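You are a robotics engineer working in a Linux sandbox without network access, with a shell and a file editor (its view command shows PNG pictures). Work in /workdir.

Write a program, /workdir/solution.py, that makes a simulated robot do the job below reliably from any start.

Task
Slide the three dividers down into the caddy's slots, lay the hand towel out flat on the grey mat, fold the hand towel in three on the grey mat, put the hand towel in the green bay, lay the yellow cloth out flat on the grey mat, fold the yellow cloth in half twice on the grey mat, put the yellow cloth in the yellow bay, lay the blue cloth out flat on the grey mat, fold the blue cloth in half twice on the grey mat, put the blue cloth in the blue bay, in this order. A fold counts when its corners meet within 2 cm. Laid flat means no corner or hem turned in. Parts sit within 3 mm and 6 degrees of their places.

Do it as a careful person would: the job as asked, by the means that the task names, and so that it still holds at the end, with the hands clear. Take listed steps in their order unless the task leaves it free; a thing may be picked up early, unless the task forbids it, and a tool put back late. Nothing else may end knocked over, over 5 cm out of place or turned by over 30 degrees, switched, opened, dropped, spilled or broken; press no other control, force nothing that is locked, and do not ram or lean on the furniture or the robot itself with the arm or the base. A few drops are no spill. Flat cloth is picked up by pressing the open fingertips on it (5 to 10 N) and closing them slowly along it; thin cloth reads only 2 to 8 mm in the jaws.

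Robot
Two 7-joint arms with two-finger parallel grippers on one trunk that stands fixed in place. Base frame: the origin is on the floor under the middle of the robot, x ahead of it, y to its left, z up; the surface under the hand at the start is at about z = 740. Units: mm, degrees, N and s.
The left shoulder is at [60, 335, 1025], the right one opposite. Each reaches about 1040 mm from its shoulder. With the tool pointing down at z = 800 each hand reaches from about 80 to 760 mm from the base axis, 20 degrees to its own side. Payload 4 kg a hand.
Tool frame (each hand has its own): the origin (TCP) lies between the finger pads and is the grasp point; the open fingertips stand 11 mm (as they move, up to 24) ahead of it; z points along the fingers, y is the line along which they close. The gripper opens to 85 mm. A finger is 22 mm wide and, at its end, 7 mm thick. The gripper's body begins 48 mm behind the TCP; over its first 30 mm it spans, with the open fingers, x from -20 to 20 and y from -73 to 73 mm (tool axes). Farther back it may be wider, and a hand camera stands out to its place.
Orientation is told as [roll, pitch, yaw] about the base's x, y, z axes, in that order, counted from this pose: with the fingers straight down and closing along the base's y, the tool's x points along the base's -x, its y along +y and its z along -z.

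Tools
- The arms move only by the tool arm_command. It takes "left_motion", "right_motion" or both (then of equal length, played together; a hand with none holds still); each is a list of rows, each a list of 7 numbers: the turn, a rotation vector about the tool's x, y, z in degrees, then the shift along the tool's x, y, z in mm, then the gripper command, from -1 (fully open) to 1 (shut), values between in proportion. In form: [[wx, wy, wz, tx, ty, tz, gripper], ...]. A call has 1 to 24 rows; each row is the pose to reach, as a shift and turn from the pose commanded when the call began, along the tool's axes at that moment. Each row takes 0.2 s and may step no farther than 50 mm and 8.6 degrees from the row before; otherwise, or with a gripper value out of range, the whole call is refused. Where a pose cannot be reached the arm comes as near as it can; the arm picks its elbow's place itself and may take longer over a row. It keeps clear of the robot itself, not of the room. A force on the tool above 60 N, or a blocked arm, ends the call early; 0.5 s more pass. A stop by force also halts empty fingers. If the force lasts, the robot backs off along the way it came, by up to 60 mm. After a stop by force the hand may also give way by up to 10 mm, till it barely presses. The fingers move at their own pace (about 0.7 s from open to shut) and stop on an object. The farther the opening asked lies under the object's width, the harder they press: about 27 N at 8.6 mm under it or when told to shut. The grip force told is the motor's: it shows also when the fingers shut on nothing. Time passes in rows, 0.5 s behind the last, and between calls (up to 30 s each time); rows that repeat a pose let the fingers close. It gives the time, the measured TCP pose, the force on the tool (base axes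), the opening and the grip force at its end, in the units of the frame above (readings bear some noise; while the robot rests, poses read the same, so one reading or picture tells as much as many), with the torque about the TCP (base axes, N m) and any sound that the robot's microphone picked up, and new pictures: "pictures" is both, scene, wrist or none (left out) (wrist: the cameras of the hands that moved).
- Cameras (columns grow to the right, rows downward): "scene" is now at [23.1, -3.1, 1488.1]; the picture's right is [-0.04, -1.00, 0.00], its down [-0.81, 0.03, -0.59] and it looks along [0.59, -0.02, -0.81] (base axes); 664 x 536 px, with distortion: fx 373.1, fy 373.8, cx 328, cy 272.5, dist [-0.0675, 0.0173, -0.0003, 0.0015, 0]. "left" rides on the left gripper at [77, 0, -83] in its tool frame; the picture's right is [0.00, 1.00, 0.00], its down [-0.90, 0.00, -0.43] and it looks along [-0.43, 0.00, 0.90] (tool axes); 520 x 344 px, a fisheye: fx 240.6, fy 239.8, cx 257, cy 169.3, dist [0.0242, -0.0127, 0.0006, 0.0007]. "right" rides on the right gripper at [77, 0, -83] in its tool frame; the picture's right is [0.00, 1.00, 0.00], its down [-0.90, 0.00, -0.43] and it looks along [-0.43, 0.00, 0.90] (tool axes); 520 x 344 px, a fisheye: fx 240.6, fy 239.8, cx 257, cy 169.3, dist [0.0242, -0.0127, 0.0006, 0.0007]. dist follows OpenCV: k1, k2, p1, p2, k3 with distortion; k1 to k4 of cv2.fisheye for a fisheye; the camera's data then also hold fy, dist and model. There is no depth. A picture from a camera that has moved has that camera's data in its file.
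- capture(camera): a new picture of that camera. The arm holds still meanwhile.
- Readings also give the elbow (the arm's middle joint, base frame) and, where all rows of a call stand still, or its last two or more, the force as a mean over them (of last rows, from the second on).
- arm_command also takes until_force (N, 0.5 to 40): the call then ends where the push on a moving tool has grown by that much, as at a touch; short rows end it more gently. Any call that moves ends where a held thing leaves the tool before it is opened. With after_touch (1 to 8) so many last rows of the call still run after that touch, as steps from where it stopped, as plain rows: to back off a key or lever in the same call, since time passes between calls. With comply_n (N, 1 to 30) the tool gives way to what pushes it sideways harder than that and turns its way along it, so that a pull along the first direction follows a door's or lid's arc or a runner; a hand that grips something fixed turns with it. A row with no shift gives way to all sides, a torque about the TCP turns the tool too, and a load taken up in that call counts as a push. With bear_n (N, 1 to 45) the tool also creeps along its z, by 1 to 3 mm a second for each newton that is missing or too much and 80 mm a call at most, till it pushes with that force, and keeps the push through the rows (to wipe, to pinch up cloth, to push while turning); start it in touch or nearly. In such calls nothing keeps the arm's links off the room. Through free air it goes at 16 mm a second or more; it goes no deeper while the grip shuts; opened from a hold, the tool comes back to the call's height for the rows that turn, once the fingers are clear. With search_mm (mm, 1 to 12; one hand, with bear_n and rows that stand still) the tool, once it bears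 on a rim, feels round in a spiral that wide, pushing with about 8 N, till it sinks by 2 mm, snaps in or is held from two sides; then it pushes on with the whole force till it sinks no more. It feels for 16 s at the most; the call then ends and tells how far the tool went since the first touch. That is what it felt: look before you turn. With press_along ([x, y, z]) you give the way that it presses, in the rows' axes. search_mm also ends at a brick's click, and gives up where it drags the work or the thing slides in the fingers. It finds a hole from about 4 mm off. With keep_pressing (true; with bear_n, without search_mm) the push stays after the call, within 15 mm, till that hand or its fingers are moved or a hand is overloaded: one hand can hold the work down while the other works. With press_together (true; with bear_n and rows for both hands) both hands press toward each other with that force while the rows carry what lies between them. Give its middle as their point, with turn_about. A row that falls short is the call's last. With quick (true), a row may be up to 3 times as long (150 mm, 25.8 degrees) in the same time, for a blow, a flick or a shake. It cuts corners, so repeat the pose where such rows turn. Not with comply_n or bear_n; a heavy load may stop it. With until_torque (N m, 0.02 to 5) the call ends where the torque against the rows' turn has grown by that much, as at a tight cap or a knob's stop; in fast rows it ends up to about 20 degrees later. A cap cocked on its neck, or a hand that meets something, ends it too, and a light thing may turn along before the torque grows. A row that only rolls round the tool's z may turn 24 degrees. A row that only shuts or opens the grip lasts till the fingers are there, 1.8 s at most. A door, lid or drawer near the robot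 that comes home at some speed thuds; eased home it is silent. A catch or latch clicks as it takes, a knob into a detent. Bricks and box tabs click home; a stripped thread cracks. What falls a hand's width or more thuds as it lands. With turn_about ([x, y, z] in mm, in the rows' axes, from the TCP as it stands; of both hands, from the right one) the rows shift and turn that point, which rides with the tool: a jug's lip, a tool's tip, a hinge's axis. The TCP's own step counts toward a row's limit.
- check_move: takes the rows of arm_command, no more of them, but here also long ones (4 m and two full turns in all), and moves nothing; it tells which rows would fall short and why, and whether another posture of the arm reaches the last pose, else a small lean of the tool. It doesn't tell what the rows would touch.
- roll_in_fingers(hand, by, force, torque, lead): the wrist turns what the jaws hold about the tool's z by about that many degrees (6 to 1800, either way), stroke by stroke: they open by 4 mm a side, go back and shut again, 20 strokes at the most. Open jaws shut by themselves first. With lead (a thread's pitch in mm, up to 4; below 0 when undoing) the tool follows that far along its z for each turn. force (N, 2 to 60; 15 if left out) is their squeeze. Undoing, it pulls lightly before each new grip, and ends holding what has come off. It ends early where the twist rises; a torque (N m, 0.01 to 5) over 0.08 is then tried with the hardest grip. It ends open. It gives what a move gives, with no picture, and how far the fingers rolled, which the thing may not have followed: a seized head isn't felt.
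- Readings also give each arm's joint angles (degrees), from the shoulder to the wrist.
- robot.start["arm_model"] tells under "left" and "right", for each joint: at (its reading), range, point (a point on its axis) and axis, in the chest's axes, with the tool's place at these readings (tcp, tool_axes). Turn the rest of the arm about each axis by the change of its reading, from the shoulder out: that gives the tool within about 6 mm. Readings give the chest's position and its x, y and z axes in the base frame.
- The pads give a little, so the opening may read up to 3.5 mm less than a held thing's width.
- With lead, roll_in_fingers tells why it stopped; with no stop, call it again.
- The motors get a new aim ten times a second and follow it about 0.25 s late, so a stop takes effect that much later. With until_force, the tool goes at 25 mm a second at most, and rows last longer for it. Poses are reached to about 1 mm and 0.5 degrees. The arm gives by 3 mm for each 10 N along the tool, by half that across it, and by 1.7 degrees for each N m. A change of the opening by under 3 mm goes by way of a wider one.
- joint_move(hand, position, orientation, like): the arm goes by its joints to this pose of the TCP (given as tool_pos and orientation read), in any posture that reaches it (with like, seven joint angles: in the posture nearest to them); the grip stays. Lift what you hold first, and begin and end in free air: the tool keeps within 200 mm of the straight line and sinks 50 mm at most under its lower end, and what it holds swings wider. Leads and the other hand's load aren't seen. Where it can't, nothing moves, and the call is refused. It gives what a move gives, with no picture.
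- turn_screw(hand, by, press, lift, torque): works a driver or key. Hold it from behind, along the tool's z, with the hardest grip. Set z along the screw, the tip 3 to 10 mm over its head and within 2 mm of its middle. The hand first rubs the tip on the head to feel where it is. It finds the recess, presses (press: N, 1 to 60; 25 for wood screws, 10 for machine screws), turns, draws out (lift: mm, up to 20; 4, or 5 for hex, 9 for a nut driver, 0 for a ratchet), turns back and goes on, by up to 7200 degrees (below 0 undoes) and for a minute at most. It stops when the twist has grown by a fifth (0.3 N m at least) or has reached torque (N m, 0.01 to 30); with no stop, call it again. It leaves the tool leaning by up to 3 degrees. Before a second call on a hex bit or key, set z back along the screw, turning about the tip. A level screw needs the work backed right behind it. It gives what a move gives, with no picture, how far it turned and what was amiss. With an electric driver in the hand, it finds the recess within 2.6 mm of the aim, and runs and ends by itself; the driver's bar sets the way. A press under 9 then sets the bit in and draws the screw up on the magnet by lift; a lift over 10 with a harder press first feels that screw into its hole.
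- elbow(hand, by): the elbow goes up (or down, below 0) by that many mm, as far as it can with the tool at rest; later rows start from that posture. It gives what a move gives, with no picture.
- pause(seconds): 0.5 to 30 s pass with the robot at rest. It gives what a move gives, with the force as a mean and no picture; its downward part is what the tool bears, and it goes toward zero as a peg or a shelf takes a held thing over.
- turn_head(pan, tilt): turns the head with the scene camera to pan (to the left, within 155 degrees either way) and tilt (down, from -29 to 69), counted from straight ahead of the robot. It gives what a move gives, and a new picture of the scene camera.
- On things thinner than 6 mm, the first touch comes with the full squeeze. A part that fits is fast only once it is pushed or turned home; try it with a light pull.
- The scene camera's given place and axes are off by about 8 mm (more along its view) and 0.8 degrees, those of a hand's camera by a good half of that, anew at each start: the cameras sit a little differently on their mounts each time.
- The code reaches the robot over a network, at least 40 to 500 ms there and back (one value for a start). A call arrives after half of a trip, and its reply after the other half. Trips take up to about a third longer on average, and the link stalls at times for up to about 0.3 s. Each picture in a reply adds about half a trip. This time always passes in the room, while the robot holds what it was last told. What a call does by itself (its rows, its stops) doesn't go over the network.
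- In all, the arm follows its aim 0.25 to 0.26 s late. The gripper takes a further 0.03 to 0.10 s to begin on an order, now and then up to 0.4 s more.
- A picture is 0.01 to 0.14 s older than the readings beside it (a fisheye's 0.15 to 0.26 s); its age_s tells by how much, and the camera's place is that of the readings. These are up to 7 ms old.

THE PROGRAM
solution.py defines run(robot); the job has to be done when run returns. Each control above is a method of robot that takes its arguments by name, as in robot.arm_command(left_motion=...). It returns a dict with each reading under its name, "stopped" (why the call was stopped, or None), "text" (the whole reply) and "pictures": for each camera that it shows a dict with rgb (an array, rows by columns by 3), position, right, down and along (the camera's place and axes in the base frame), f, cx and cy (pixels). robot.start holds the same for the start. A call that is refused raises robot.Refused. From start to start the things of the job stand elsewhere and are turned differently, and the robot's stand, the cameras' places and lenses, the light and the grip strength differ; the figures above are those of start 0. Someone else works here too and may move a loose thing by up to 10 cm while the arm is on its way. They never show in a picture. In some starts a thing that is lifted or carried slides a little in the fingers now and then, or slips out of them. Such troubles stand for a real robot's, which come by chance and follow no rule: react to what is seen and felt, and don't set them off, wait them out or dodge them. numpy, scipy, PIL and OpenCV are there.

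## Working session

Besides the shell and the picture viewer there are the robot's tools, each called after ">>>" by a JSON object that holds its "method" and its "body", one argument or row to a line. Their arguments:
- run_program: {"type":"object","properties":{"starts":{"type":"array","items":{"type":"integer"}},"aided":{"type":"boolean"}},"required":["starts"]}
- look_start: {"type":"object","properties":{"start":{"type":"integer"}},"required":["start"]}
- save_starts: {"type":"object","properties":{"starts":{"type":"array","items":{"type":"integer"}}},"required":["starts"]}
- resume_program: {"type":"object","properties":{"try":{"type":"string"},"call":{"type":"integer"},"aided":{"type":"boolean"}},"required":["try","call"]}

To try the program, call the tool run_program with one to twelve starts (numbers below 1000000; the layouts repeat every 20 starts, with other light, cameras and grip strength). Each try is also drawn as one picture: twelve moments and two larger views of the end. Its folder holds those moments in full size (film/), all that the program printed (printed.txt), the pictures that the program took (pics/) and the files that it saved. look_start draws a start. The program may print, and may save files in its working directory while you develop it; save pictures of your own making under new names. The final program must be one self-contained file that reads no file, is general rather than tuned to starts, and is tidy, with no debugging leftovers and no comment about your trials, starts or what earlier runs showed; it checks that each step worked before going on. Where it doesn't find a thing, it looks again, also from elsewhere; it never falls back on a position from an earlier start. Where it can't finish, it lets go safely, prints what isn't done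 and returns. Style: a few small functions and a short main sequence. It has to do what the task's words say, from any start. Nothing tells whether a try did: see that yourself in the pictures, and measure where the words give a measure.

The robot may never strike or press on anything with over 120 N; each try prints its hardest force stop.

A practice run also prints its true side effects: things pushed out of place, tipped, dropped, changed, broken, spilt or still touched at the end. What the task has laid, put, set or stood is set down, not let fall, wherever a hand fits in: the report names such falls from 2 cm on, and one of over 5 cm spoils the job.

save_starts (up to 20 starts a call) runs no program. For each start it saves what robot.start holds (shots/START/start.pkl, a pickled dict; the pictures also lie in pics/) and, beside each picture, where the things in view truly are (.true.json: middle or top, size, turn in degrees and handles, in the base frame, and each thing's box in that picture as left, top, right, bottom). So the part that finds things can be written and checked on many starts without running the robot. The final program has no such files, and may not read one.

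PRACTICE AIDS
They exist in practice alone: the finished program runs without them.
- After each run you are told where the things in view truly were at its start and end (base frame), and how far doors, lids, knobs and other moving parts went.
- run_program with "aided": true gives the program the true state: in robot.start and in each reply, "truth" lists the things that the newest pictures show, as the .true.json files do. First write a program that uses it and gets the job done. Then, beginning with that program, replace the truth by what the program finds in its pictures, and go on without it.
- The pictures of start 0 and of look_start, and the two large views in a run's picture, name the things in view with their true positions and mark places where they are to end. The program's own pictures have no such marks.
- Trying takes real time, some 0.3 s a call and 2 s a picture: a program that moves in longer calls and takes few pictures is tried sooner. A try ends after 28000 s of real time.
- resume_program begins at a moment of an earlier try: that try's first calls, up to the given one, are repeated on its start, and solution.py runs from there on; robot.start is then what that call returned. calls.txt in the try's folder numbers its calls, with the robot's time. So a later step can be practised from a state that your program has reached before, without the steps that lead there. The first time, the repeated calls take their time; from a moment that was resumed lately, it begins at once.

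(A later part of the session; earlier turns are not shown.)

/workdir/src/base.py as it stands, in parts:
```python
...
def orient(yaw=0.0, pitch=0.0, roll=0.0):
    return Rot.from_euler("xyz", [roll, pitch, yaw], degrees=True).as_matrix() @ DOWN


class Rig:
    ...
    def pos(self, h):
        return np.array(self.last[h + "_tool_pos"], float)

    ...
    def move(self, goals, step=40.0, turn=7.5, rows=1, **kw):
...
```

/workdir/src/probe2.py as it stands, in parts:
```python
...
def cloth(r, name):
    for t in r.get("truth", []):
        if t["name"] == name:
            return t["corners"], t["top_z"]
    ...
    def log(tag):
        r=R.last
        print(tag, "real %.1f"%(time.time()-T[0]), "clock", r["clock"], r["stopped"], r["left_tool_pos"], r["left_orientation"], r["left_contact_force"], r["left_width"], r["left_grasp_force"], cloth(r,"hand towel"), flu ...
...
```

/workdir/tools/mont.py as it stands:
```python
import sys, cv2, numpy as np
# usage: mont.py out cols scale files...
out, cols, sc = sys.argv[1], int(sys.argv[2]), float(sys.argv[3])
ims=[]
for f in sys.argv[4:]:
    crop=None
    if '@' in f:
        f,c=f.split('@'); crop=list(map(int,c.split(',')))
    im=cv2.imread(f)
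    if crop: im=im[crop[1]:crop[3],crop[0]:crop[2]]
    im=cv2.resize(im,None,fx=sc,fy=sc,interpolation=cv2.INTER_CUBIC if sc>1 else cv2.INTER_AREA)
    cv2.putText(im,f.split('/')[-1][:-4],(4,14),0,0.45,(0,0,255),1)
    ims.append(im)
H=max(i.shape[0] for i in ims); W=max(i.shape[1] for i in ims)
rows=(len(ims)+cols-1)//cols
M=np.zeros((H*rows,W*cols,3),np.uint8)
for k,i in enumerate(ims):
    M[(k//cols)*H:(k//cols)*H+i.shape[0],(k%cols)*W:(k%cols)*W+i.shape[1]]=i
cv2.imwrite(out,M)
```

View /workdir/view/m.png

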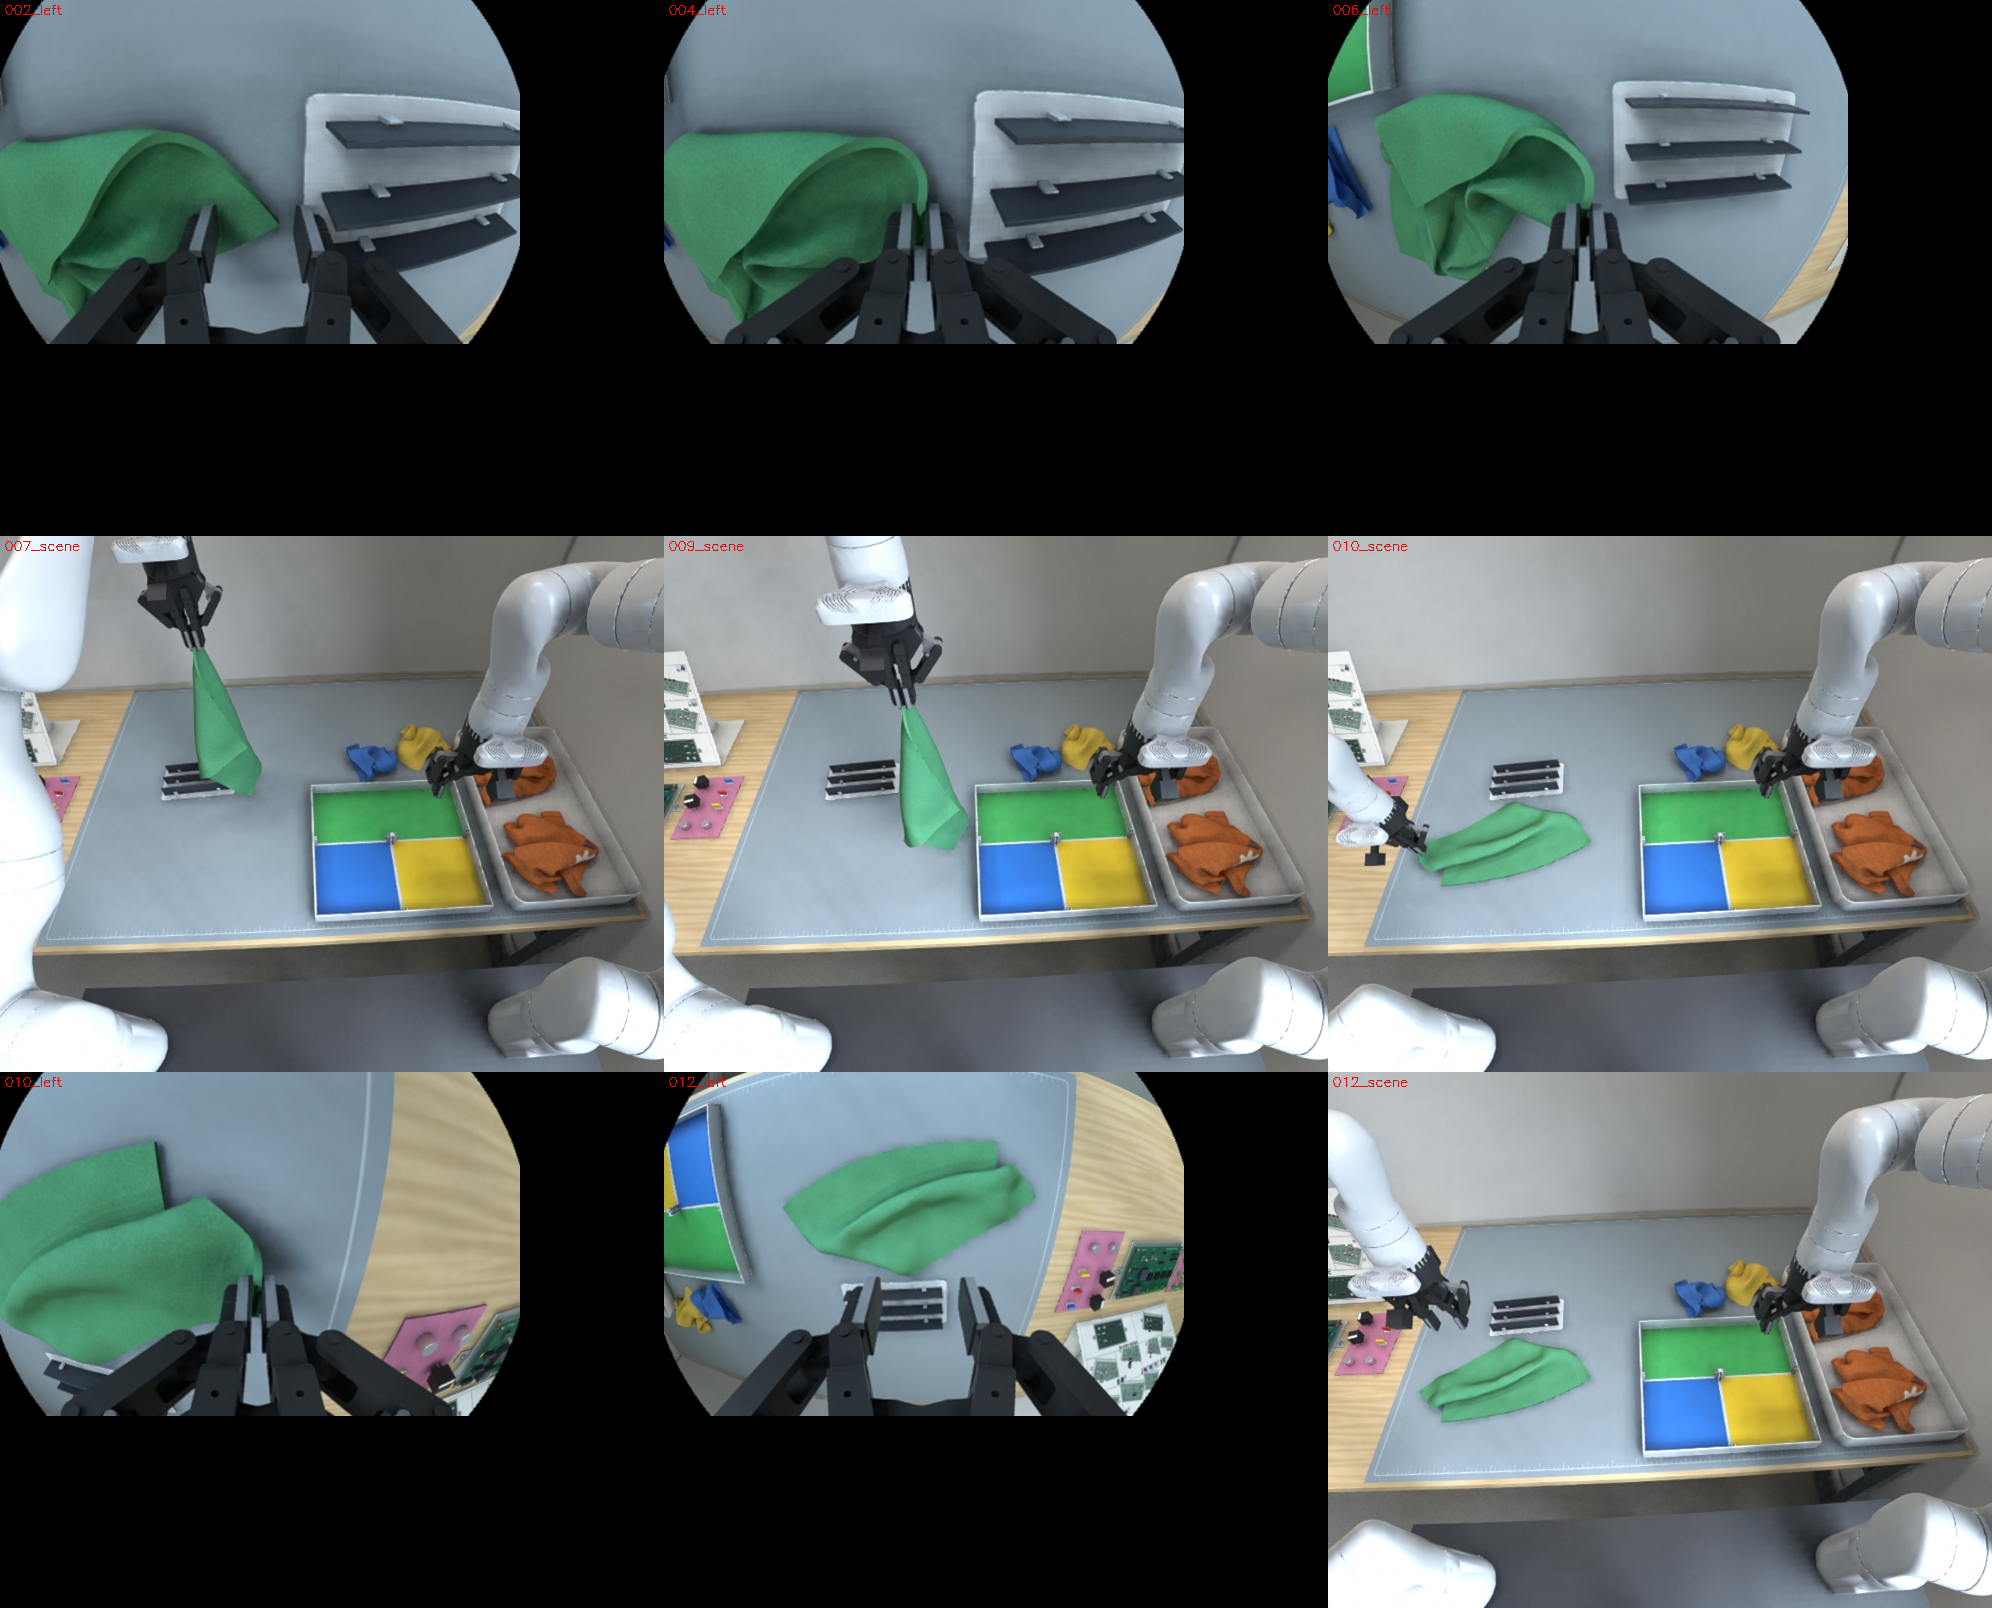

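```bash
cd /workdir
cat > src/probe3.py <<'EOF'

import pickle, time
def run(robot):
    R = Rig(robot)
    shots=[]
    def view(h, cam, yaw, z, pitch=0, other=None):
        r=orient(yaw,pitch)
        p=np.array([cam[0],cam[1],0.0])-r[:,0]*77+r[:,2]*83; p[2]=z
        R.move({h:(p,r)})
        R.move({h:(p,r)},rows=2,pictures="wrist")
        L=R.last
        shots.append((h,L["pictures"][h],{k:v for k,v in L.items() if k.startswith(h)}))
        print(h,yaw,np.round(p-R.pos(h),1),L[h+"_orientation"],L[h+"_joint angles"],L[h+"_elbow"],L["clock"],time.time())
    R.move({"right": ([350, -450, 1020], orient(-30)), "left": ([450, 200, 1000], orient(0))})
    view("left",(420,-130),0,900)
    view("left",(442,-165),80,920)
    view("left",(460,-120),160,880)
    view("left",(455,-150),90,830)
    R.move({"left": ([450, 300, 1000], orient(90))})
    view("right",(420,-165),0,900)
    view("right",(442,-140),-90,920)
    view("right",(470,-165),-179,880)
    view("right",(442,-165),-90,830)
    view("right",(455,-165),0,830)
    view("right",(455,-165),0,765)
    view("right",(445,-165),0,765)
    view("right",(455,-165),0,810)
    view("right",(455,-165),-90,810)
    view("right",(455,-165),-90,770)
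    view("right",(455,-165),-90,810)
    view("right",(455,12),-90,810)
    view("right",(455,12),-90,770)
    view("right",(455,0),-90,770)
    view("right",(455,0),-90,820)
    view("right",(280,-165),0,820)
    view("right",(280,-165),0,770)
    pickle.dump(shots,open("shots.pkl","wb"))
EOF
cat src/base.py src/probe3.py > solution.py
```

```text
(no output)
```

>>> {"method": "run_program", "body": {
  "starts": [0,21]
}}

```text
start 0: the program ran to its end; ended at 87 s after 44 calls; force stops 0; side effects: none; picture: runs/005_start0/film.png
truly, at the start (base frame, mm): divider middle [627.0, 308.0, 759.0], turned -86.0 degrees; divider middle [664.0, 311.0, 759.0], turned -86.0 degrees; divider middle [702.0, 313.0, 759.0], turned -86.0 degrees; hand towel middle [724.0, 56.0, 756.0]; grey mat top [660.0, -40.0, 740.0], turned 90.0 degrees; green bay top [531.0, -165.0, 744.0], turned -90.0 degrees; yellow cloth middle [752.0, -295.0, 760.0]; yellow bay top [366.0, -255.0, 744.0], turned -90.0 degrees; blue cloth middle [697.0, -147.0, 759.0]; blue bay top [366.0, -75.0, 744.0], turned -90.0 degrees; cloth caddy middle [442.0, -165.0, 757.0], turned -90.0 degrees; divider holder middle [664.0, 311.0, 748.0], turned -86.0 degrees
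truly, at the end (base frame, mm): divider middle [627.0, 308.0, 759.0], turned -86.0 degrees; divider middle [664.0, 311.0, 759.0], turned -86.0 degrees; divider middle [702.0, 313.0, 759.0], turned -86.0 degrees; hand towel middle [724.0, 56.0, 756.0]; grey mat top [660.0, -40.0, 740.0], turned 90.0 degrees; green bay top [531.0, -165.0, 744.0], turned -90.0 degrees; yellow cloth middle [752.0, -295.0, 760.0]; yellow bay top [366.0, -255.0, 744.0], turned -90.0 degrees; blue cloth middle [697.0, -147.0, 759.0]; blue bay top [366.0, -75.0, 744.0], turned -90.0 degrees; cloth caddy middle [442.0, -165.0, 757.0], turned -90.0 degrees; divider holder middle [664.0, 311.0, 748.0], turned -86.0 degrees; orange t-shirt middle [396.0, -517.0, 766.0]; shirt basket middle [520.0, -525.0, 765.0], turned -90.0 degrees; orange t-shirt middle [635.0, -509.0, 770.0]
 [211.9, 115.3, 1350.7] 15.8 1797878991.1651003
left 90 [ 0.1  0.1 -0.5] [-0.1, 0.0, 90.0] [39.0, 47.1, -12.1, 77.5, 10.7, 56.5, 36.7] [302.8, 139.8, 1311.1] 20.3 1797878994.575026
right 0 [ 0.6 -0.6 -0.4] [-0.1, 0.1, -0.1] [-0.7, 34.4, -33.4, 94.0, 21.5, 58.3, 140.3] [294.7, -336.4, 1374.4] 29.9 1797879000.3083456
right -90 [-0.2  0.2  0.6] [0.0, -0.2, -89.9] [6.5, 21.4, -13.2, 106.1, 6.2, 53.2, 67.6] [211.1, -316.4, 1415.2] 34.8 1797879003.6238163
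right -179 [-0.3  0.1 -0.5] [-0.1, 0.0, -178.7] [30.5, 21.3, 6.0, 114.9, -3.2, 43.9, -21.3] [195.4, -257.8, 1415.5] 39.5 1797879007.2094543
right -90 [ 0.2  0.3 -0.8] [0.1, -0.1, -90.3] [1.5, 30.3, -15.6, 114.0, 13.1, 37.3, 64.1] [271.8, -328.6, 1389.0] 44.4 1797879010.4950328
right 0 [-0.2  0.9 -1.6] [0.1, 0.0, -0.3] [-4.2, 46.1, -39.4, 91.7, 34.0, 54.7, 133.0] [359.7, -360.8, 1321.2] 49.4 1797879013.7265408
right 0 [-1.1  1.1 -1.2] [0.1, -0.2, 0.2] [-2.1, 51.8, -35.5, 94.2, 38.8, 46.7, 129.8] [388.0, -346.9, 1289.0] 52.2 1797879016.2501612
right 0 [ 0.4 -0.4 -0.1] [-0.2, 0.3, -0.2] [-1.6, 51.2, -35.2, 95.8, 38.7, 46.1, 128.3] [386.2, -346.4, 1292.4] 54.7 1797879018.4254823
right 0 [-0.8  0.1  0.5] [-0.2, -0.2, -0.2] [-3.2, 48.0, -38.1, 92.6, 35.9, 52.1, 131.3] [369.9, -355.7, 1305.7] 57.5 1797879020.9457288
right -90 [-0.7  0.3 -0.7] [-0.1, 0.1, -90.0] [1.7, 33.9, -14.9, 112.2, 14.0, 35.7, 64.4] [291.5, -328.0, 1375.9] 62.3 1797879024.3987
right -90 [-0.6 -0.3 -0.1] [0.0, 0.1, -90.1] [3.4, 38.8, -12.6, 113.8, 16.2, 29.1, 62.4] [324.1, -319.4, 1353.5] 65.2 1797879026.6068156
right -90 [ 0.2  0.  -0.1] [0.0, -0.4, -90.0] [2.3, 33.8, -14.7, 112.5, 14.8, 35.5, 63.3] [293.3, -326.1, 1373.8] 67.8 1797879028.842456
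right -90 [-0.1  0.   0.2] [0.0, 0.1, -90.1] [25.4, 39.9, -12.8, 98.6, 12.0, 42.8, 45.8] [302.0, -221.4, 1350.8] 71.3 1797879031.4129033
right -90 [0.7 0.7 0.4] [-0.1, 0.0, -90.2] [26.1, 44.0, -11.7, 99.9, 13.2, 37.4, 44.8] [322.6, -208.3, 1327.7] 73.8 1797879033.6369712
right -90 [-0.1  0.1  0. ] [-0.1, 0.0, -90.2] [24.7, 43.6, -11.8, 101.1, 13.4, 36.8, 45.7] [325.9, -212.0, 1332.9] 76.3 1797879035.6473405
right -90 [-0.8  0.4 -0.1] [-0.1, 0.0, -90.1] [23.4, 38.4, -13.7, 99.2, 12.1, 43.9, 46.9] [297.8, -232.4, 1355.6] 79.1 1797879037.9488056
right 0 [0.2 0.2 0.4] [0.0, -0.2, -0.2] [0.0, 32.4, -39.4, 123.6, 35.9, 35.6, 114.5] [282.1, -337.6, 1380.9] 84.1 1797879041.3198726
right 0 [ 0.5  0.8 -0.7] [0.2, 0.2, 0.1] [6.5, 38.0, -30.3, 125.7, 42.8, 26.8, 109.2] [313.4, -305.2, 1357.1] 87.0 1797879043.8675554

start 21: the program ran to its end; ended at 72 s after 44 calls; force stops 0; side effects: none; picture: runs/005_start21/film.png
truly, at the start (base frame, mm): divider middle [627.0, 328.0, 759.0], turned -86.0 degrees; divider middle [665.0, 331.0, 759.0], turned -86.0 degrees; divider middle [703.0, 333.0, 759.0], turned -86.0 degrees; hand towel middle [724.0, 56.0, 756.0]; grey mat top [660.0, -40.0, 740.0], turned 90.0 degrees; green bay top [531.0, -165.0, 744.0], turned -90.0 degrees; yellow cloth middle [752.0, -295.0, 760.0]; yellow bay top [366.0, -255.0, 744.0], turned -90.0 degrees; blue cloth middle [697.0, -147.0, 759.0]; blue bay top [366.0, -75.0, 744.0], turned -90.0 degrees; cloth caddy middle [442.0, -165.0, 757.0], turned -90.0 degrees; divider holder middle [665.0, 331.0, 748.0], turned -86.0 degrees
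truly, at the end (base frame, mm): divider middle [627.0, 328.0, 759.0], turned -86.0 degrees; divider middle [665.0, 331.0, 759.0], turned -86.0 degrees; divider middle [703.0, 333.0, 759.0], turned -86.0 degrees; hand towel middle [724.0, 56.0, 756.0]; grey mat top [660.0, -40.0, 740.0], turned 90.0 degrees; green bay top [531.0, -165.0, 744.0], turned -90.0 degrees; yellow cloth middle [752.0, -295.0, 760.0]; yellow bay top [366.0, -255.0, 744.0], turned -90.0 degrees; blue cloth middle [697.0, -147.0, 759.0]; blue bay top [366.0, -75.0, 744.0], turned -90.0 degrees; cloth caddy middle [442.0, -165.0, 757.0], turned -90.0 degrees; divider holder middle [665.0, 331.0, 748.0], turned -86.0 degrees; orange t-shirt middle [396.0, -517.0, 766.0]; shirt basket middle [520.0, -525.0, 765.0], turned -90.0 degrees; orange t-shirt middle [635.0, -509.0, 770.0]
 -25.4] [199.3, 103.6, 1346.8] 14.2 1797878991.4588356
left 90 [-1.  -0.5 -0.3] [-0.2, 0.3, 90.4] [41.4, 46.5, -7.1, 78.0, 6.1, 55.6, 39.8] [295.2, 132.5, 1315.7] 17.8 1797878994.407078
right 0 [-0.1  0.   0.3] [-0.1, 0.2, -0.2] [-1.1, 34.6, -33.7, 94.0, 21.7, 58.3, 140.2] [297.5, -339.3, 1371.9] 25.8 1797878999.7236593
right -90 [ 0.3 -0.2 -0.1] [0.4, -0.3, -90.1] [6.5, 21.1, -13.4, 106.5, 6.4, 52.9, 67.0] [206.0, -319.4, 1417.5] 29.9 1797879003.0234685
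right -179 [0.6 0.1 0.3] [0.2, 0.1, -178.8] [30.7, 21.3, 5.8, 115.1, -2.7, 43.7, -22.1] [195.7, -257.9, 1418.4] 34.0 1797879006.527766
right -90 [-0.2  0.   0.8] [0.0, 0.0, -90.2] [1.4, 30.5, -15.7, 113.9, 13.1, 37.2, 64.2] [270.9, -330.0, 1386.2] 38.2 1797879009.5280545
right 0 [ 0.6 -0.7 -0.1] [-0.4, -0.4, 0.0] [-3.6, 46.0, -39.1, 92.0, 34.6, 54.4, 132.3] [360.3, -355.4, 1318.8] 42.4 1797879012.8697782
right 0 [0.4 0.4 0.1] [0.1, 0.1, 0.0] [-2.1, 52.0, -35.5, 94.1, 38.7, 46.8, 129.6] [385.9, -346.9, 1287.1] 44.5 1797879014.9112067
right 0 [ 1.  -0.3  0.4] [0.1, -0.3, 0.0] [-1.7, 51.0, -35.1, 96.7, 39.3, 45.0, 127.9] [383.4, -349.3, 1294.3] 46.4 1797879016.8616228
right 0 [ 0.  -0.6  0.9] [-0.4, 0.2, 0.0] [-3.1, 48.3, -38.3, 92.2, 35.9, 52.8, 131.6] [372.9, -352.5, 1307.8] 48.5 1797879019.2702935
right -90 [0.  0.2 0.1] [0.1, 0.2, -89.9] [1.8, 33.8, -14.8, 112.7, 14.1, 35.0, 64.4] [292.7, -330.2, 1371.6] 52.8 1797879022.4018233
right -90 [-0.1 -0.5 -0.4] [0.3, 0.0, -89.9] [3.7, 38.6, -12.4, 114.2, 16.4, 28.5, 62.2] [320.1, -318.7, 1354.0] 54.6 1797879024.3166618
right -90 [ 1.3 -0.3  0.2] [-0.1, 0.0, -90.4] [1.8, 33.9, -15.0, 112.7, 14.3, 35.3, 63.5] [294.0, -329.2, 1375.6] 56.7 1797879026.4204695
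right -90 [ 0.7 -0.2 -0.7] [-0.1, 0.1, -89.9] [24.4, 40.0, -14.3, 98.5, 13.2, 43.3, 44.9] [306.8, -223.7, 1349.0] 59.4 1797879029.0473447
right -90 [-0.3  0.5  0.8] [-0.1, 0.1, -90.0] [25.2, 44.3, -13.0, 99.7, 14.7, 37.7, 43.7] [327.4, -209.0, 1328.3] 61.4 1797879031.103301
right -90 [-0.2  0.4  0.2] [-0.1, 0.1, -89.9] [23.9, 43.7, -13.1, 101.1, 14.9, 36.9, 44.6] [324.1, -217.3, 1328.3] 63.3 1797879033.1246505
right -90 [-0.9  0.2  0.6] [-0.3, -0.2, -89.7] [23.6, 38.6, -13.5, 98.9, 12.1, 44.2, 47.3] [304.3, -232.5, 1356.0] 65.4 1797879035.3237388
right 0 [-0.3 -0.5 -0.8] [0.1, 0.0, -0.2] [-0.2, 32.4, -39.6, 123.3, 35.4, 36.0, 115.1] [284.0, -335.4, 1382.9] 69.5 1797879038.3936799
right 0 [-1.   0.4  0.2] [0.1, 0.0, 0.3] [6.2, 38.3, -31.0, 125.7, 44.3, 27.0, 107.9] [318.7, -309.0, 1354.3] 71.6 1797879040.5037084
```

```bash
cd /workdir; for d in $(ls -d runs/* | tail -2); do echo $d; sed -n '1p;$p' $d/printed.txt; done
```

```text
runs/005_start0
left 0 [ 0.2 -0.2 -1.3] [0.0, 0.0, 0.0] [35.1, 54.8, -30.5, 51.8, 25.0, 78.6, 120.9] [344.4, 138.4, 1269.3] 6.6 1797878984.08504
right 0 [ 0.5  0.8 -0.7] [0.2, 0.2, 0.1] [6.5, 38.0, -30.3, 125.7, 42.8, 26.8, 109.2] [313.4, -305.2, 1357.1] 87.0 1797879043.8675554
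runs/005_start21
left 0 [ 0.   1.1 -0.6] [0.0, 0.0, 0.0] [36.7, 54.3, -26.1, 51.5, 21.4, 78.0, 122.7] [334.9, 129.7, 1271.4] 6.4 1797878984.1758478
right 0 [-1.   0.4  0.2] [0.1, 0.0, 0.3] [6.2, 38.3, -31.0, 125.7, 44.3, 27.0, 107.9] [318.7, -309.0, 1354.3] 71.6 1797879040.5037084
```

```bash
cd /workdir; python3 -c "
import pickle,cv2,numpy as np
S=pickle.load(open('runs/005_start0/shots.pkl','rb'))
ims=[]
for i in [9,10,13,16,17,20]:
    im=S[i][1]['rgb'][10:130,197:317]
    ims.append(cv2.resize(im,None,fx=4,fy=4,interpolation=cv2.INTER_CUBIC))
cv2.imwrite('view/m.png',np.vstack([np.hstack(ims[:3]),np.hstack(ims[3:])])[:,:,::-1])
"
```

```text
(no output)
```

View /workdir/view/m.png

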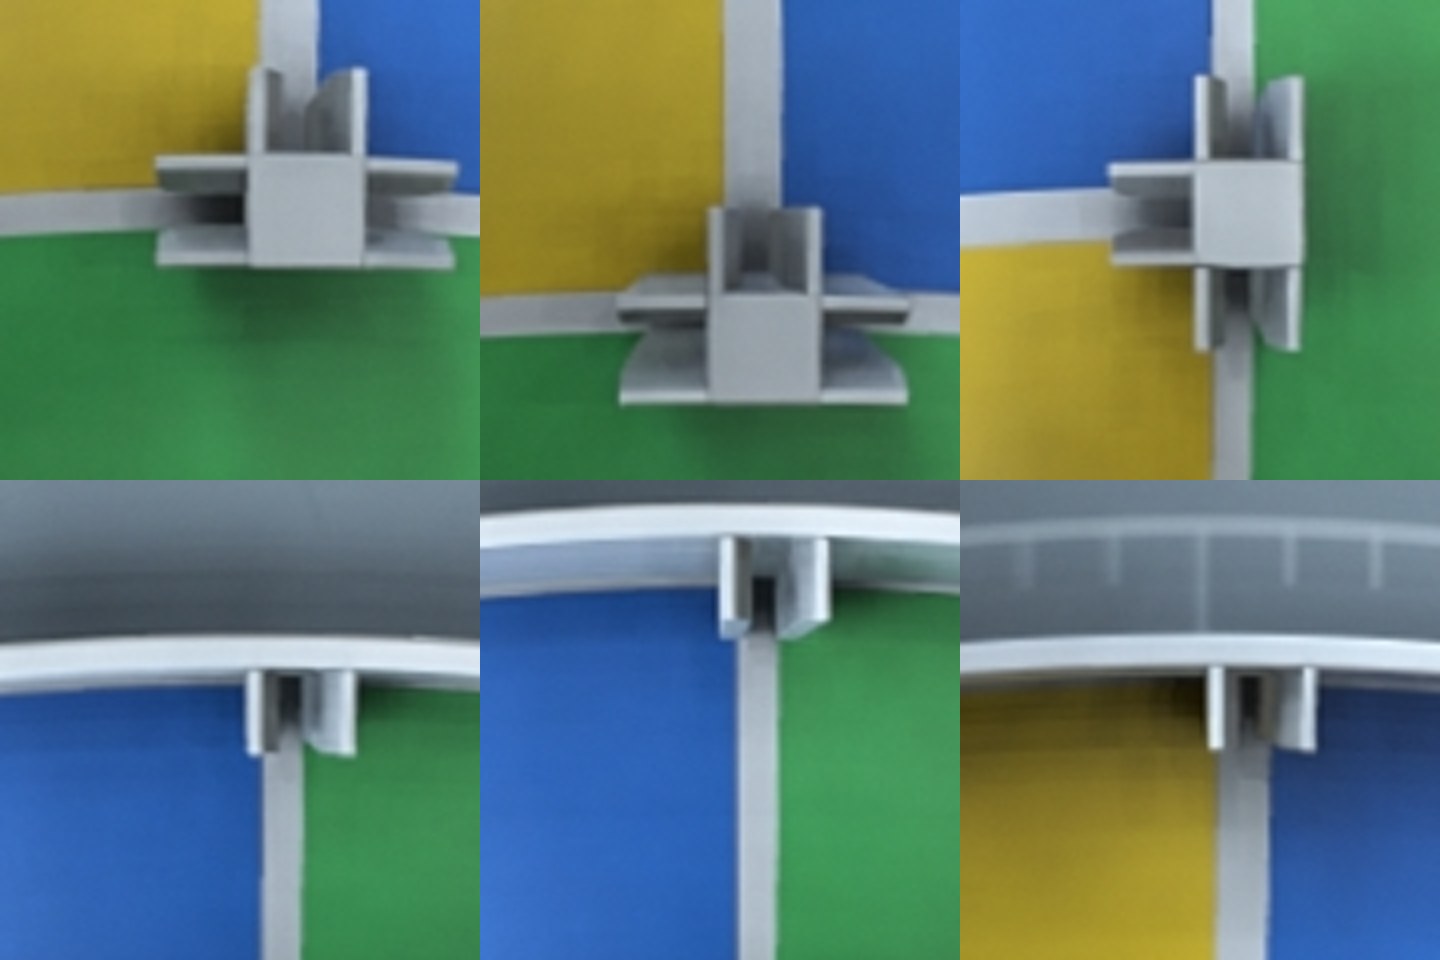

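```bash
cd /workdir; cat > src/vision.py <<'EOF'


class View:
    """A picture with its camera; mount is the camera's error (turn in rad, shift in mm, camera axes)."""

    def __init__(self, picture, mount=np.zeros(6)):
        self.picture = picture
        self.rgb = picture["rgb"]
        axes = np.column_stack([picture["right"], picture["down"], picture["along"]])
        self.axes = axes @ Rot.from_rotvec(mount[:3]).as_matrix()
        self.origin = np.asarray(picture["position"]) + axes @ mount[3:]
        self.focal = np.array([picture["f"], picture.get("fy", picture["f"])])
        self.centre = np.array([picture["cx"], picture["cy"]])
        self.dist = np.asarray(picture.get("dist", np.zeros(5)), float)
        self.fisheye = picture.get("model") == "fisheye"

    def project(self, points):
        """Pixels of base-frame points; those behind the camera land far outside the picture."""
        q = (np.asarray(points, float) - self.origin) @ self.axes
        if self.fisheye:
            r = np.hypot(q[..., 0], q[..., 1]) + 1e-9
            a = np.arctan2(r, q[..., 2])
            bent = a * np.polyval([*self.dist[3::-1], 1], np.minimum(a, 1.4) ** 2)
            flat = q[..., :2] * (bent / r)[..., None]
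        else:
            k1, k2, p1, p2, k3 = self.dist
            x, y = np.moveaxis(q[..., :2] / np.maximum(q[..., 2:], 1e-3), -1, 0)
            s = np.minimum(x * x + y * y, 3.0)
            gain = 1 + s * (k1 + s * (k2 + s * k3))
            flat = np.stack([x * gain + 2 * p1 * x * y + p2 * (s + 2 * x * x),
                             y * gain + 2 * p2 * x * y + p1 * (s + 2 * y * y)], -1)
        return np.clip(flat * self.focal + self.centre, -1e4, 1e4)

    def rays(self, pixels):
        flat = ((np.asarray(pixels, float) - self.centre) / self.focal).reshape(-1, 1, 2)
        undo = cv2.fisheye.undistortPoints if self.fisheye else cv2.undistortPoints
        flat = undo(flat, np.eye(3), self.dist).reshape(-1, 2)
        rays = np.column_stack([flat, np.ones(len(flat))]) @ self.axes.T
        return (rays / np.linalg.norm(rays, axis=1, keepdims=True)).reshape(*np.shape(pixels)[:-1], 3)

    def on_level(self, pixels, z):
        rays = self.rays(pixels)
        return self.origin + rays * ((z - self.origin[2]) / rays[..., 2:])

    def sample(self, image, pixels, outside=0):
        pixels = np.asarray(pixels, np.float32)
        return cv2.remap(image, pixels[..., 0], pixels[..., 1], cv2.INTER_LINEAR, borderValue=outside)
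EOF
cat > tools/colstats.py <<'EOF'
import sys; sys.path.insert(0,'/workdir')
exec(open('/workdir/src/base.py').read()); exec(open('/workdir/src/vision.py').read())
import pickle, json, collections
out=collections.defaultdict(list)
for s in range(20):
    d=pickle.load(open(f'/workdir/shots/{s}/start.pkl','rb'))
    off=np.array([-50,-50,0]) if s==3 else 0
    pts={'gbay':[530,-100,744],'ybay':[366,-255,744],'bbay':[366,-75,744],'towel':[680,40,760],'yc':[735,-290,790],'bc':[690,-160,780],'mat':[400,150,740],'mat2':[330,60,740],'wood':[400,650,740],'orange':[400,-520,780]}
    for c,p in d['pictures'].items():
        v=View(p); im=cv2.blur(p['rgb'],(3,3))
        for k,q in pts.items():
            u=v.project(np.array(q)+off)
            if 5<u[0]<im.shape[1]-5 and 5<u[1]<(im.shape[0]-5 if c=='scene' else 200):
                col=im[int(u[1]),int(u[0])].astype(float)+1
                if col.max()>30: out[k].append([np.log(col[0]/col[1]),np.log(col[2]/col[1]),col.max()])
for k,v in out.items():
    v=np.array(v); print(k,len(v),'r/g',np.percentile(v[:,0],[0,10,50,90,100]).round(2),'b/g',np.percentile(v[:,1],[0,10,50,90,100]).round(2),'V',np.percentile(v[:,2],[0,50,100]))
EOF
python3 tools/colstats.py
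```

```text
gbay 53 r/g [-0.93 -0.9  -0.8  -0.68 -0.52] b/g [-0.69 -0.61 -0.56 -0.47 -0.27] V [ 95. 189. 256.]
ybay 49 r/g [0.01 0.08 0.13 0.17 0.24] b/g [-1.4  -1.3  -1.18 -1.02 -0.75] V [122. 203. 256.]
bbay 54 r/g [-0.86 -0.79 -0.67 -0.55 -0.42] b/g [0.25 0.42 0.52 0.59 0.65] V [124.  217.5 256. ]
towel 22 r/g [-0.65 -0.63 -0.58 -0.51 -0.49] b/g [-0.39 -0.38 -0.34 -0.28 -0.24] V [ 83. 164. 204.]
yc 20 r/g [-0.08 -0.03  0.12  0.15  0.17] b/g [-0.92 -0.9  -0.8  -0.06  0.09] V [ 34.  149.5 223. ]
bc 20 r/g [-0.64 -0.61 -0.54 -0.46 -0.14] b/g [0.17 0.4  0.48 0.56 0.6 ] V [ 82. 138. 236.]
mat 60 r/g [-0.18 -0.15 -0.1  -0.04  0.03] b/g [-0.04 -0.    0.05  0.1   0.12] V [113. 177. 256.]
mat2 50 r/g [-0.19 -0.14 -0.1  -0.04  0.02] b/g [-0.03  0.    0.06  0.1   0.13] V [113. 173. 256.]
wood 40 r/g [0.   0.03 0.09 0.13 0.18] b/g [-0.3  -0.28 -0.23 -0.17 -0.  ] V [153. 229. 256.]
orange 40 r/g [0.46 0.49 0.56 0.66 0.77] b/g [-0.78 -0.71 -0.62 -0.54 -0.51] V [ 73. 138. 253.]
```

```bash
cd /workdir; cat > src/caddy.py <<'EOF'


# The caddy, in its own frame: each bay's middle and half sizes; the floor's and the rim's height over the mat.
BAYS = {"green": ((89.0, 0.0), (74.0, 177.0)), "yellow": ((-76.0, -90.0), (87.0, 87.0)),
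        "blue": ((-76.0, 90.0), (87.0, 87.0))}
CADDY_HALF = np.array([167.0, 181.0])
POST = np.array([13.0, 0.0])
FLOOR, RIM = 4.0, 34.0


def heading(degrees):
    return np.array([np.cos(np.radians(degrees)), np.sin(np.radians(degrees))])


def placed(pose, points):
    """Plane points of a thing's own frame in the base frame; pose is x, y, yaw."""
    c, s = heading(pose[2])
    return np.asarray(points, float) @ np.array([[c, s], [-s, c]]) + pose[:2]


def at_height(points, z):
    points = np.asarray(points, float)[..., :2]
    return np.concatenate([points, np.broadcast_to(z, points.shape[:-1])[..., None]], -1)


def tint(rgb, colour):
    """How strongly each pixel has this colour: about 0 for grey, over 0.2 for a bay or a cloth."""
    r, g, b = np.moveaxis(rgb.astype(np.float32), -1, 0)
    lead = {"green": g - np.maximum(r, b), "blue": (b - r) / 2 + np.minimum(b - g - (b - r) / 2, 0),
            "yellow": (np.minimum(r, g) - b - 1.5 * np.abs(r - g)) * 0.8}[colour]
    return lead / (np.maximum(np.maximum(r, g), b) + 8)


def rough_caddy(view, z):
    """The caddy's pose from the pattern of its bays, and the share of the pattern that is seen."""
    cell = 5.0
    grid = np.stack(np.meshgrid(np.arange(0, 1100, cell), np.arange(-800, 800, cell), indexing="ij"), -1)
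    top = view.sample(view.rgb, view.project(at_height(grid, z)))
    masks = np.dstack([tint(top, c) > 0.17 for c in BAYS]).astype(np.float32)
    around = np.stack(np.meshgrid(*[np.arange(-50, 51) * cell] * 2, indexing="ij"), -1)
    best = (0.0, None)
    for yaw in range(-180, 180, 3):
        own = placed([0, 0, -yaw], around)
        pattern = np.dstack([(np.abs(own - mid) < half).all(-1) for mid, half in BAYS.values()]).astype(np.float32)
        score = cv2.filter2D(masks, -1, np.zeros(1)) if False else cv2.matchTemplate(
            cv2.copyMakeBorder(masks, *[50] * 4, cv2.BORDER_CONSTANT), pattern, cv2.TM_CCORR) / pattern.sum()
        i, j = np.unravel_index(score.argmax(), score.shape)
        if score[i, j] > best[0]:
            best = (score[i, j], np.array([*grid[i, j], yaw], float))
    return best[1], best[0]


def bay_edges(view, pose, z, span):
    """Where the bays' edges are seen: points of the caddy's frame, their outward normals and the pixels found."""
    found = []
    eye = placed([0, 0, -pose[2]], view.origin[:2] - pose[:2])
    steps = np.linspace(-span, span, 41)
    for colour, (mid, half) in BAYS.items():
        strength = tint(view.rgb, colour)
        for axis, sign in ((0, 1), (0, -1), (1, 1), (1, -1)):
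            normal = np.eye(2)[axis] * sign
            along = np.arange(14 - half[1 - axis], half[1 - axis] - 13, 8.0)
            points = mid + normal * half[axis] + np.outer(along, np.eye(2)[1 - axis])
            if points[0] @ normal > CADDY_HALF[axis] - 8 and eye @ normal > points[0] @ normal:
                continue
            points = points[np.linalg.norm(points - POST, axis=1) > 25]
            pixels = view.project(at_height(placed(pose, points[:, None] + steps[:, None] * normal), z))
            profiles = view.sample(strength, pixels, np.nan)
            light = view.sample(view.rgb.max(2), pixels)
            for point, row, line, lit in zip(points, profiles, pixels, light):
                level = row[:5].mean()
                if level > 0.17 and np.isfinite(row).all() and row[-3:].min() < level / 3 and lit.min() > 0.45 * lit[0]:
                    k = np.argmax(row < level / 2)
                    share = (row[k - 1] - level / 2) / (row[k - 1] - row[k])
                    found.append((point, normal, line[k - 1] + share * (line[k] - line[k - 1])))
    return [np.array(column) for column in zip(*found)]


def fit_caddy(pictures, pose, mounts, z, calibrate):
    """Refines the caddy's pose, and the mounts of the cameras named in calibrate, on (camera, picture) pairs."""
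    def unpack(x):
        return x[:3], {**mounts, **{c: x[3 + 6 * i:9 + 6 * i] for i, c in enumerate(calibrate)}}

    def misfit(x):
        pose, mounts = unpack(x)
        errors = [mounts[c] / ([0.01] * 3 + [6.0] * 3) * 0.5 for c in calibrate]
        for camera, picture, (points, normals, pixels) in edges:
            view = View(picture, mounts[camera])
            seen = view.on_level(pixels, z)
            gap = ((placed([0, 0, -pose[2]], seen[:, :2] - pose[:2]) - points) * normals).sum(1)
            errors.append(gap * view.focal[0] / np.linalg.norm(seen - view.origin, axis=1) - x[-1])
        return np.concatenate(errors)

    x = np.concatenate([pose, *[mounts[c] for c in calibrate], [0.0]])
    for span in (22, 8, 4):
        pose, mounts = unpack(x)
        edges = [(c, p, bay_edges(View(p, mounts[c]), pose, z, span * (2 if c == "scene" else 1))) for c, p in pictures]
        edges = [e for e in edges if e[2]]
        fit = least_squares(misfit, x, loss="soft_l1", f_scale=0.4, x_scale="jac", max_nfev=25)
        x = fit.x
    return *unpack(x), np.median(np.abs(fit.fun)), len(fit.fun), x[-1]
EOF
sed -i 's/^from scipy.spatial.transform.*/from scipy.optimize import least_squares\n&/' src/base.py
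cat > tools/t_cal.py <<'EOF'
for f in ['base','vision','caddy']: exec(open(f'/workdir/src/{f}.py').read())
import pickle,time
np.set_printoptions(suppress=True,precision=2,linewidth=160)
for run,s in [('005_start0',0),('005_start21',1)]:
    S=pickle.load(open(f'/workdir/runs/{run}/shots.pkl','rb'))
    d=pickle.load(open(f'/workdir/shots/{s}/start.pkl','rb'))
    t=time.time(); pose,sc=rough_caddy(View(d['pictures']['scene']),744); print(pose,sc,time.time()-t)
    M={c:np.zeros(6) for c in ['left','right','scene']}
    for idx,cal in [(range(4),['left']),(range(3),['left']),(range(4,9),['right']),(range(4,7),['right']),(range(9),['left','right'])]:
        t=time.time()
        p,m,e,n,b=fit_caddy([S[i][:2] for i in idx],pose,M,744,cal)
        print(p,[np.r_[np.degrees(m[c][:3]),m[c][3:]] for c in cal],round(e,3),n,round(b,2),round(time.time()-t,1))
    for i in range(len(S)):
        q,_,e,n,b=fit_caddy([S[i][:2]],p,m,744,[]); print(i,q-p,round(e,2),n,round(b,2),end=' | ')
    print()
    pickle.dump((p,m),open(f'/workdir/runs/{run}/cal.pkl','wb'))
EOF
python3 tools/t_cal.py
```

```text
[ 455. -165.    0.] 0.95453537 3.4872887134552
[ 442.73 -164.73   -0.48] [array([-0.13,  0.12,  0.06,  0.42, -3.03, -3.98])] 0.177 607 -0.39 2.5
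[ 442.51 -164.82   -0.82] [array([-0.1 , -0.1 ,  0.34,  1.14, -3.  , -3.84])] 0.141 485 -0.42 1.8
[ 441.36 -165.13    1.28] [array([-0.03,  0.77, -0.93, -4.8 ,  0.12, -0.2 ])] 0.262 809 -0.4 2.9
[ 441.31 -164.96   -2.59] [array([ 0.08, -0.92,  2.57, -3.02,  0.4 , -0.4 ])] 0.234 514 -0.36 1.8
[ 441.59 -164.84   -1.4 ] [array([-0.04, -0.36,  0.91,  1.62, -2.99, -3.95]), array([ 0.03, -0.3 ,  1.54, -4.61,  0.19, -0.29])] 0.328 1411 -0.39 6.0
0 [ 0.32  0.25 -0.01] 0.13 176 -0.48 | 1 [ 0.38 -0.38  0.01] 0.13 141 -0.36 | 2 [ 0.47 -0.29 -0.11] 0.2 163 -0.34 | 3 [-0.28  0.21 -0.08] 0.18 120 -0.39 | 4 [-0.12 -0.32  0.02] 0.17 178 -0.5 | 5 [-1.08 -0.02  0.06] 0.16 161 -0.25 | 6 [-0.15  0.15 -0.03] 0.22 165 -0.33 | 7 [ 0.53 -0.17  0.05] 0.2 144 -0.13 | 8 [-0.11  0.91 -0.06] 0.15 153 -0.62 | 9 [0.96 0.9  0.  ] 0.17 124 -0.54 | 10 [ 0.34  0.38 -0.02] 0.22 128 -0.81 | 11 [-0.4   0.33 -0.02] 0.32 142 -0.85 | 12 [-0.01 -0.05 -0.01] 0.27 138 -0.35 | 13 [-0.05 -0.27  0.04] 0.25 120 -0.27 | 14 [ 0.01 -0.06  0.  ] 0.26 139 -0.39 | 15 [-4.7   0.37 -0.1 ] 0.16 134 -0.41 | 16 [-4.47  0.48 -0.05] 0.16 103 -0.58 | 17 [-4.26  0.26 -0.15] 0.45 89 -1.0 | 18 [-4.48  0.78 -0.09] 0.15 155 -0.53 | 19 [-0.76 -4.18 -0.03] 0.32 155 -0.34 | 20 [-0.65 -4.19  0.05] 0.21 115 -0.3 | 
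[ 445. -155.    0.] 0.91949433 2.462792158126831
[ 443.4  -164.53    0.23] [array([ 0.07, -0.4 , -1.11,  1.19,  3.06, -5.15])] 0.194 644 -0.36 1.6
[ 443.51 -164.46    0.39] [array([ 0.06, -0.26, -1.28,  0.71,  3.02, -5.09])] 0.168 523 -0.35 1.2
[ 441.69 -165.25   -0.25] [array([ 0.21,  0.36, -0.17, -3.83,  5.64,  4.71])] 0.218 788 -0.5 2.0
[ 441.63 -165.09   -0.85] [array([ 0.31,  0.1 ,  0.38, -3.58,  5.92,  4.98])] 0.194 500 -0.49 1.2
[ 441.82 -164.92   -1.61] [array([ 0.06, -1.27,  0.53,  2.62,  2.47, -5.14]), array([ 0.25, -0.18,  1.11, -3.83,  5.72,  4.59])] 0.259 1421 -0.44 3.8
0 [-0.06  0.78 -0.02] 0.16 183 -0.46 | 1 [ 0.38  0.18 -0.08] 0.15 158 -0.3 | 2 [ 0.1  -0.31 -0.05] 0.17 167 -0.34 | 3 [0.64 0.48 0.39] 0.15 119 -0.52 | 4 [-0.16 -0.38  0.02] 0.18 165 -0.46 | 5 [-0.31 -0.07 -0.05] 0.18 170 -0.35 | 6 [-0.16 -0.04 -0.03] 0.27 160 -0.47 | 7 [ 0.49 -0.41 -0.09] 0.27 145 -0.4 | 8 [-0.11  0.18 -0.02] 0.12 142 -0.72 | 9 [-0.57  1.8  -0.01] 0.31 122 -0.56 | 10 [-0.4   1.01  0.02] 0.18 125 -0.81 | 11 [-0.    1.71 -0.02] 0.12 138 -0.73 | 12 [ 0.58  0.24 -0.02] 0.23 143 -0.49 | 13 [ 2.2   0.18 -0.16] 0.65 130 0.03 | 14 [ 0.72 -0.16 -0.11] 0.26 142 -0.37 | 15 [-4.83  0.33 -0.11] 0.21 121 -0.39 | 16 [-4.6   0.46 -0.09] 0.16 104 -0.51 | 17 [-4.52  0.32 -0.12] 0.27 82 -0.47 | 18 [-4.65  0.82 -0.11] 0.19 134 -0.47 | 19 [-0.72 -4.59 -0.01] 0.23 138 -0.03 | 20 [-0.54 -4.96 -0.19] 0.2 115 -0.42 | 
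```

```bash
cd /workdir; cat > tools/t_cal.py <<'EOF'
for f in ['base','vision','caddy']: exec(open(f'/workdir/src/{f}.py').read())
import pickle,time
np.set_printoptions(suppress=True,precision=2,linewidth=160)
for run,s in [('005_start0',0),('005_start21',1)]:
    S=pickle.load(open(f'/workdir/runs/{run}/shots.pkl','rb'))
    pose=np.array([445,-160,0.])
    M={c:np.zeros(6) for c in ['left','right','scene']}
    for idx,cal in [([4,6,18,19],['right']),([4,5,6,7,15,18,19,20],['right']),(range(21),['left','right'])]:
        t=time.time()
        p,m,e,n,b=fit_caddy([S[i][:2] for i in idx],pose,M,744,cal)
        print(p,[np.r_[np.degrees(m[c][:3]),m[c][3:]] for c in cal],round(e,3),n,round(b,2),round(time.time()-t,1))
    for i in range(len(S)):
        q,_,e,n,b=fit_caddy([S[i][:2]],p,m,744,[]); print(i,q-p,end=' | ')
    print()
    pickle.dump((p,m),open(f'/workdir/runs/{run}/cal.pkl','wb'))
EOF
python3 tools/t_cal.py
```

```text
[ 441.32 -165.      0.09] [array([ 0.2 ,  0.2 ,  0.1 , -4.23,  1.28, -0.51])] 0.247 659 -0.33 1.9
[ 441.25 -165.05    0.1 ] [array([ 0.1 ,  0.26,  0.14, -4.58,  0.75, -0.38])] 0.299 1226 -0.3 3.5
[ 441.58 -165.01    0.01] [array([ 0.12,  0.06, -0.29,  2.38, -2.45, -3.93]), array([-0.11,  0.19,  0.2 , -4.17, -0.09, -0.55])] 0.37 2957 -0.32 12.5
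0 [ 0.93  0.86 -0.13] | 1 [ 0.27 -0.41 -0.11] | 2 [ 1.52 -0.64 -0.22] | 3 [-0.19  0.11 -0.19] | 4 [0.11 0.09 0.04] | 5 [-0.76 -0.11  0.08] | 6 [-0.25 -0.18 -0.01] | 7 [ 0.39 -0.    0.08] | 8 [-0.14  0.41 -0.05] | 9 [0.76 0.1  0.02] | 10 [0.18 0.18 0.  ] | 11 [-0.44 -0.17  0.  ] | 12 [-0.14 -0.14  0.06] | 13 [ 0.06 -0.33  0.01] | 14 [-0.14 -0.14  0.07] | 15 [-0.26  0.1  -0.06] | 16 [ 0.03  0.35 -0.02] | 17 [ 0.06  0.03 -0.11] | 18 [-0.44  0.46 -0.07] | 19 [-0.51 -0.01  0.01] | 20 [-0.59  0.17  0.06] | 
[ 441.53 -165.19    0.03] [array([ 0.56,  0.48, -0.46, -3.79,  7.18,  5.13])] 0.272 600 -0.45 2.5
[ 441.6  -165.28    0.04] [array([ 0.37,  0.49, -0.47, -3.93,  6.45,  4.91])] 0.264 1151 -0.41 4.5
[ 441.84 -165.29    0.06] [array([ 0.25, -0.87, -0.93,  4.08,  2.93, -5.04]), array([ 0.34,  0.49, -0.47, -3.96,  6.37,  4.78])] 0.34 2884 -0.45 11.6
0 [ 0.42  1.59 -0.18] | 1 [ 0.25  0.1  -0.21] | 2 [ 1.42 -0.72 -0.19] | 3 [0.58 0.56 0.27] | 4 [-0.01 -0.12  0.06] | 5 [-0.32  0.11 -0.01] | 6 [-0.41  0.18  0.02] | 7 [-0.15 -0.33 -0.06] | 8 [ 0.15 -0.67  0.03] | 9 [-0.26  0.94  0.03] | 10 [-0.05  0.52  0.06] | 11 [0.25 0.89 0.03] | 12 [-0.06 -0.06  0.02] | 13 [ 1.57 -0.07 -0.05] | 14 [ 0.06 -0.43 -0.05] | 15 [-0.13 -0.01 -0.07] | 16 [ 0.16  0.04 -0.05] | 17 [-0.14 -0.09 -0.09] | 18 [-0.36  0.47 -0.08] | 19 [-0.34  0.01  0.02] | 20 [-0.23 -0.16 -0.07] | 
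```

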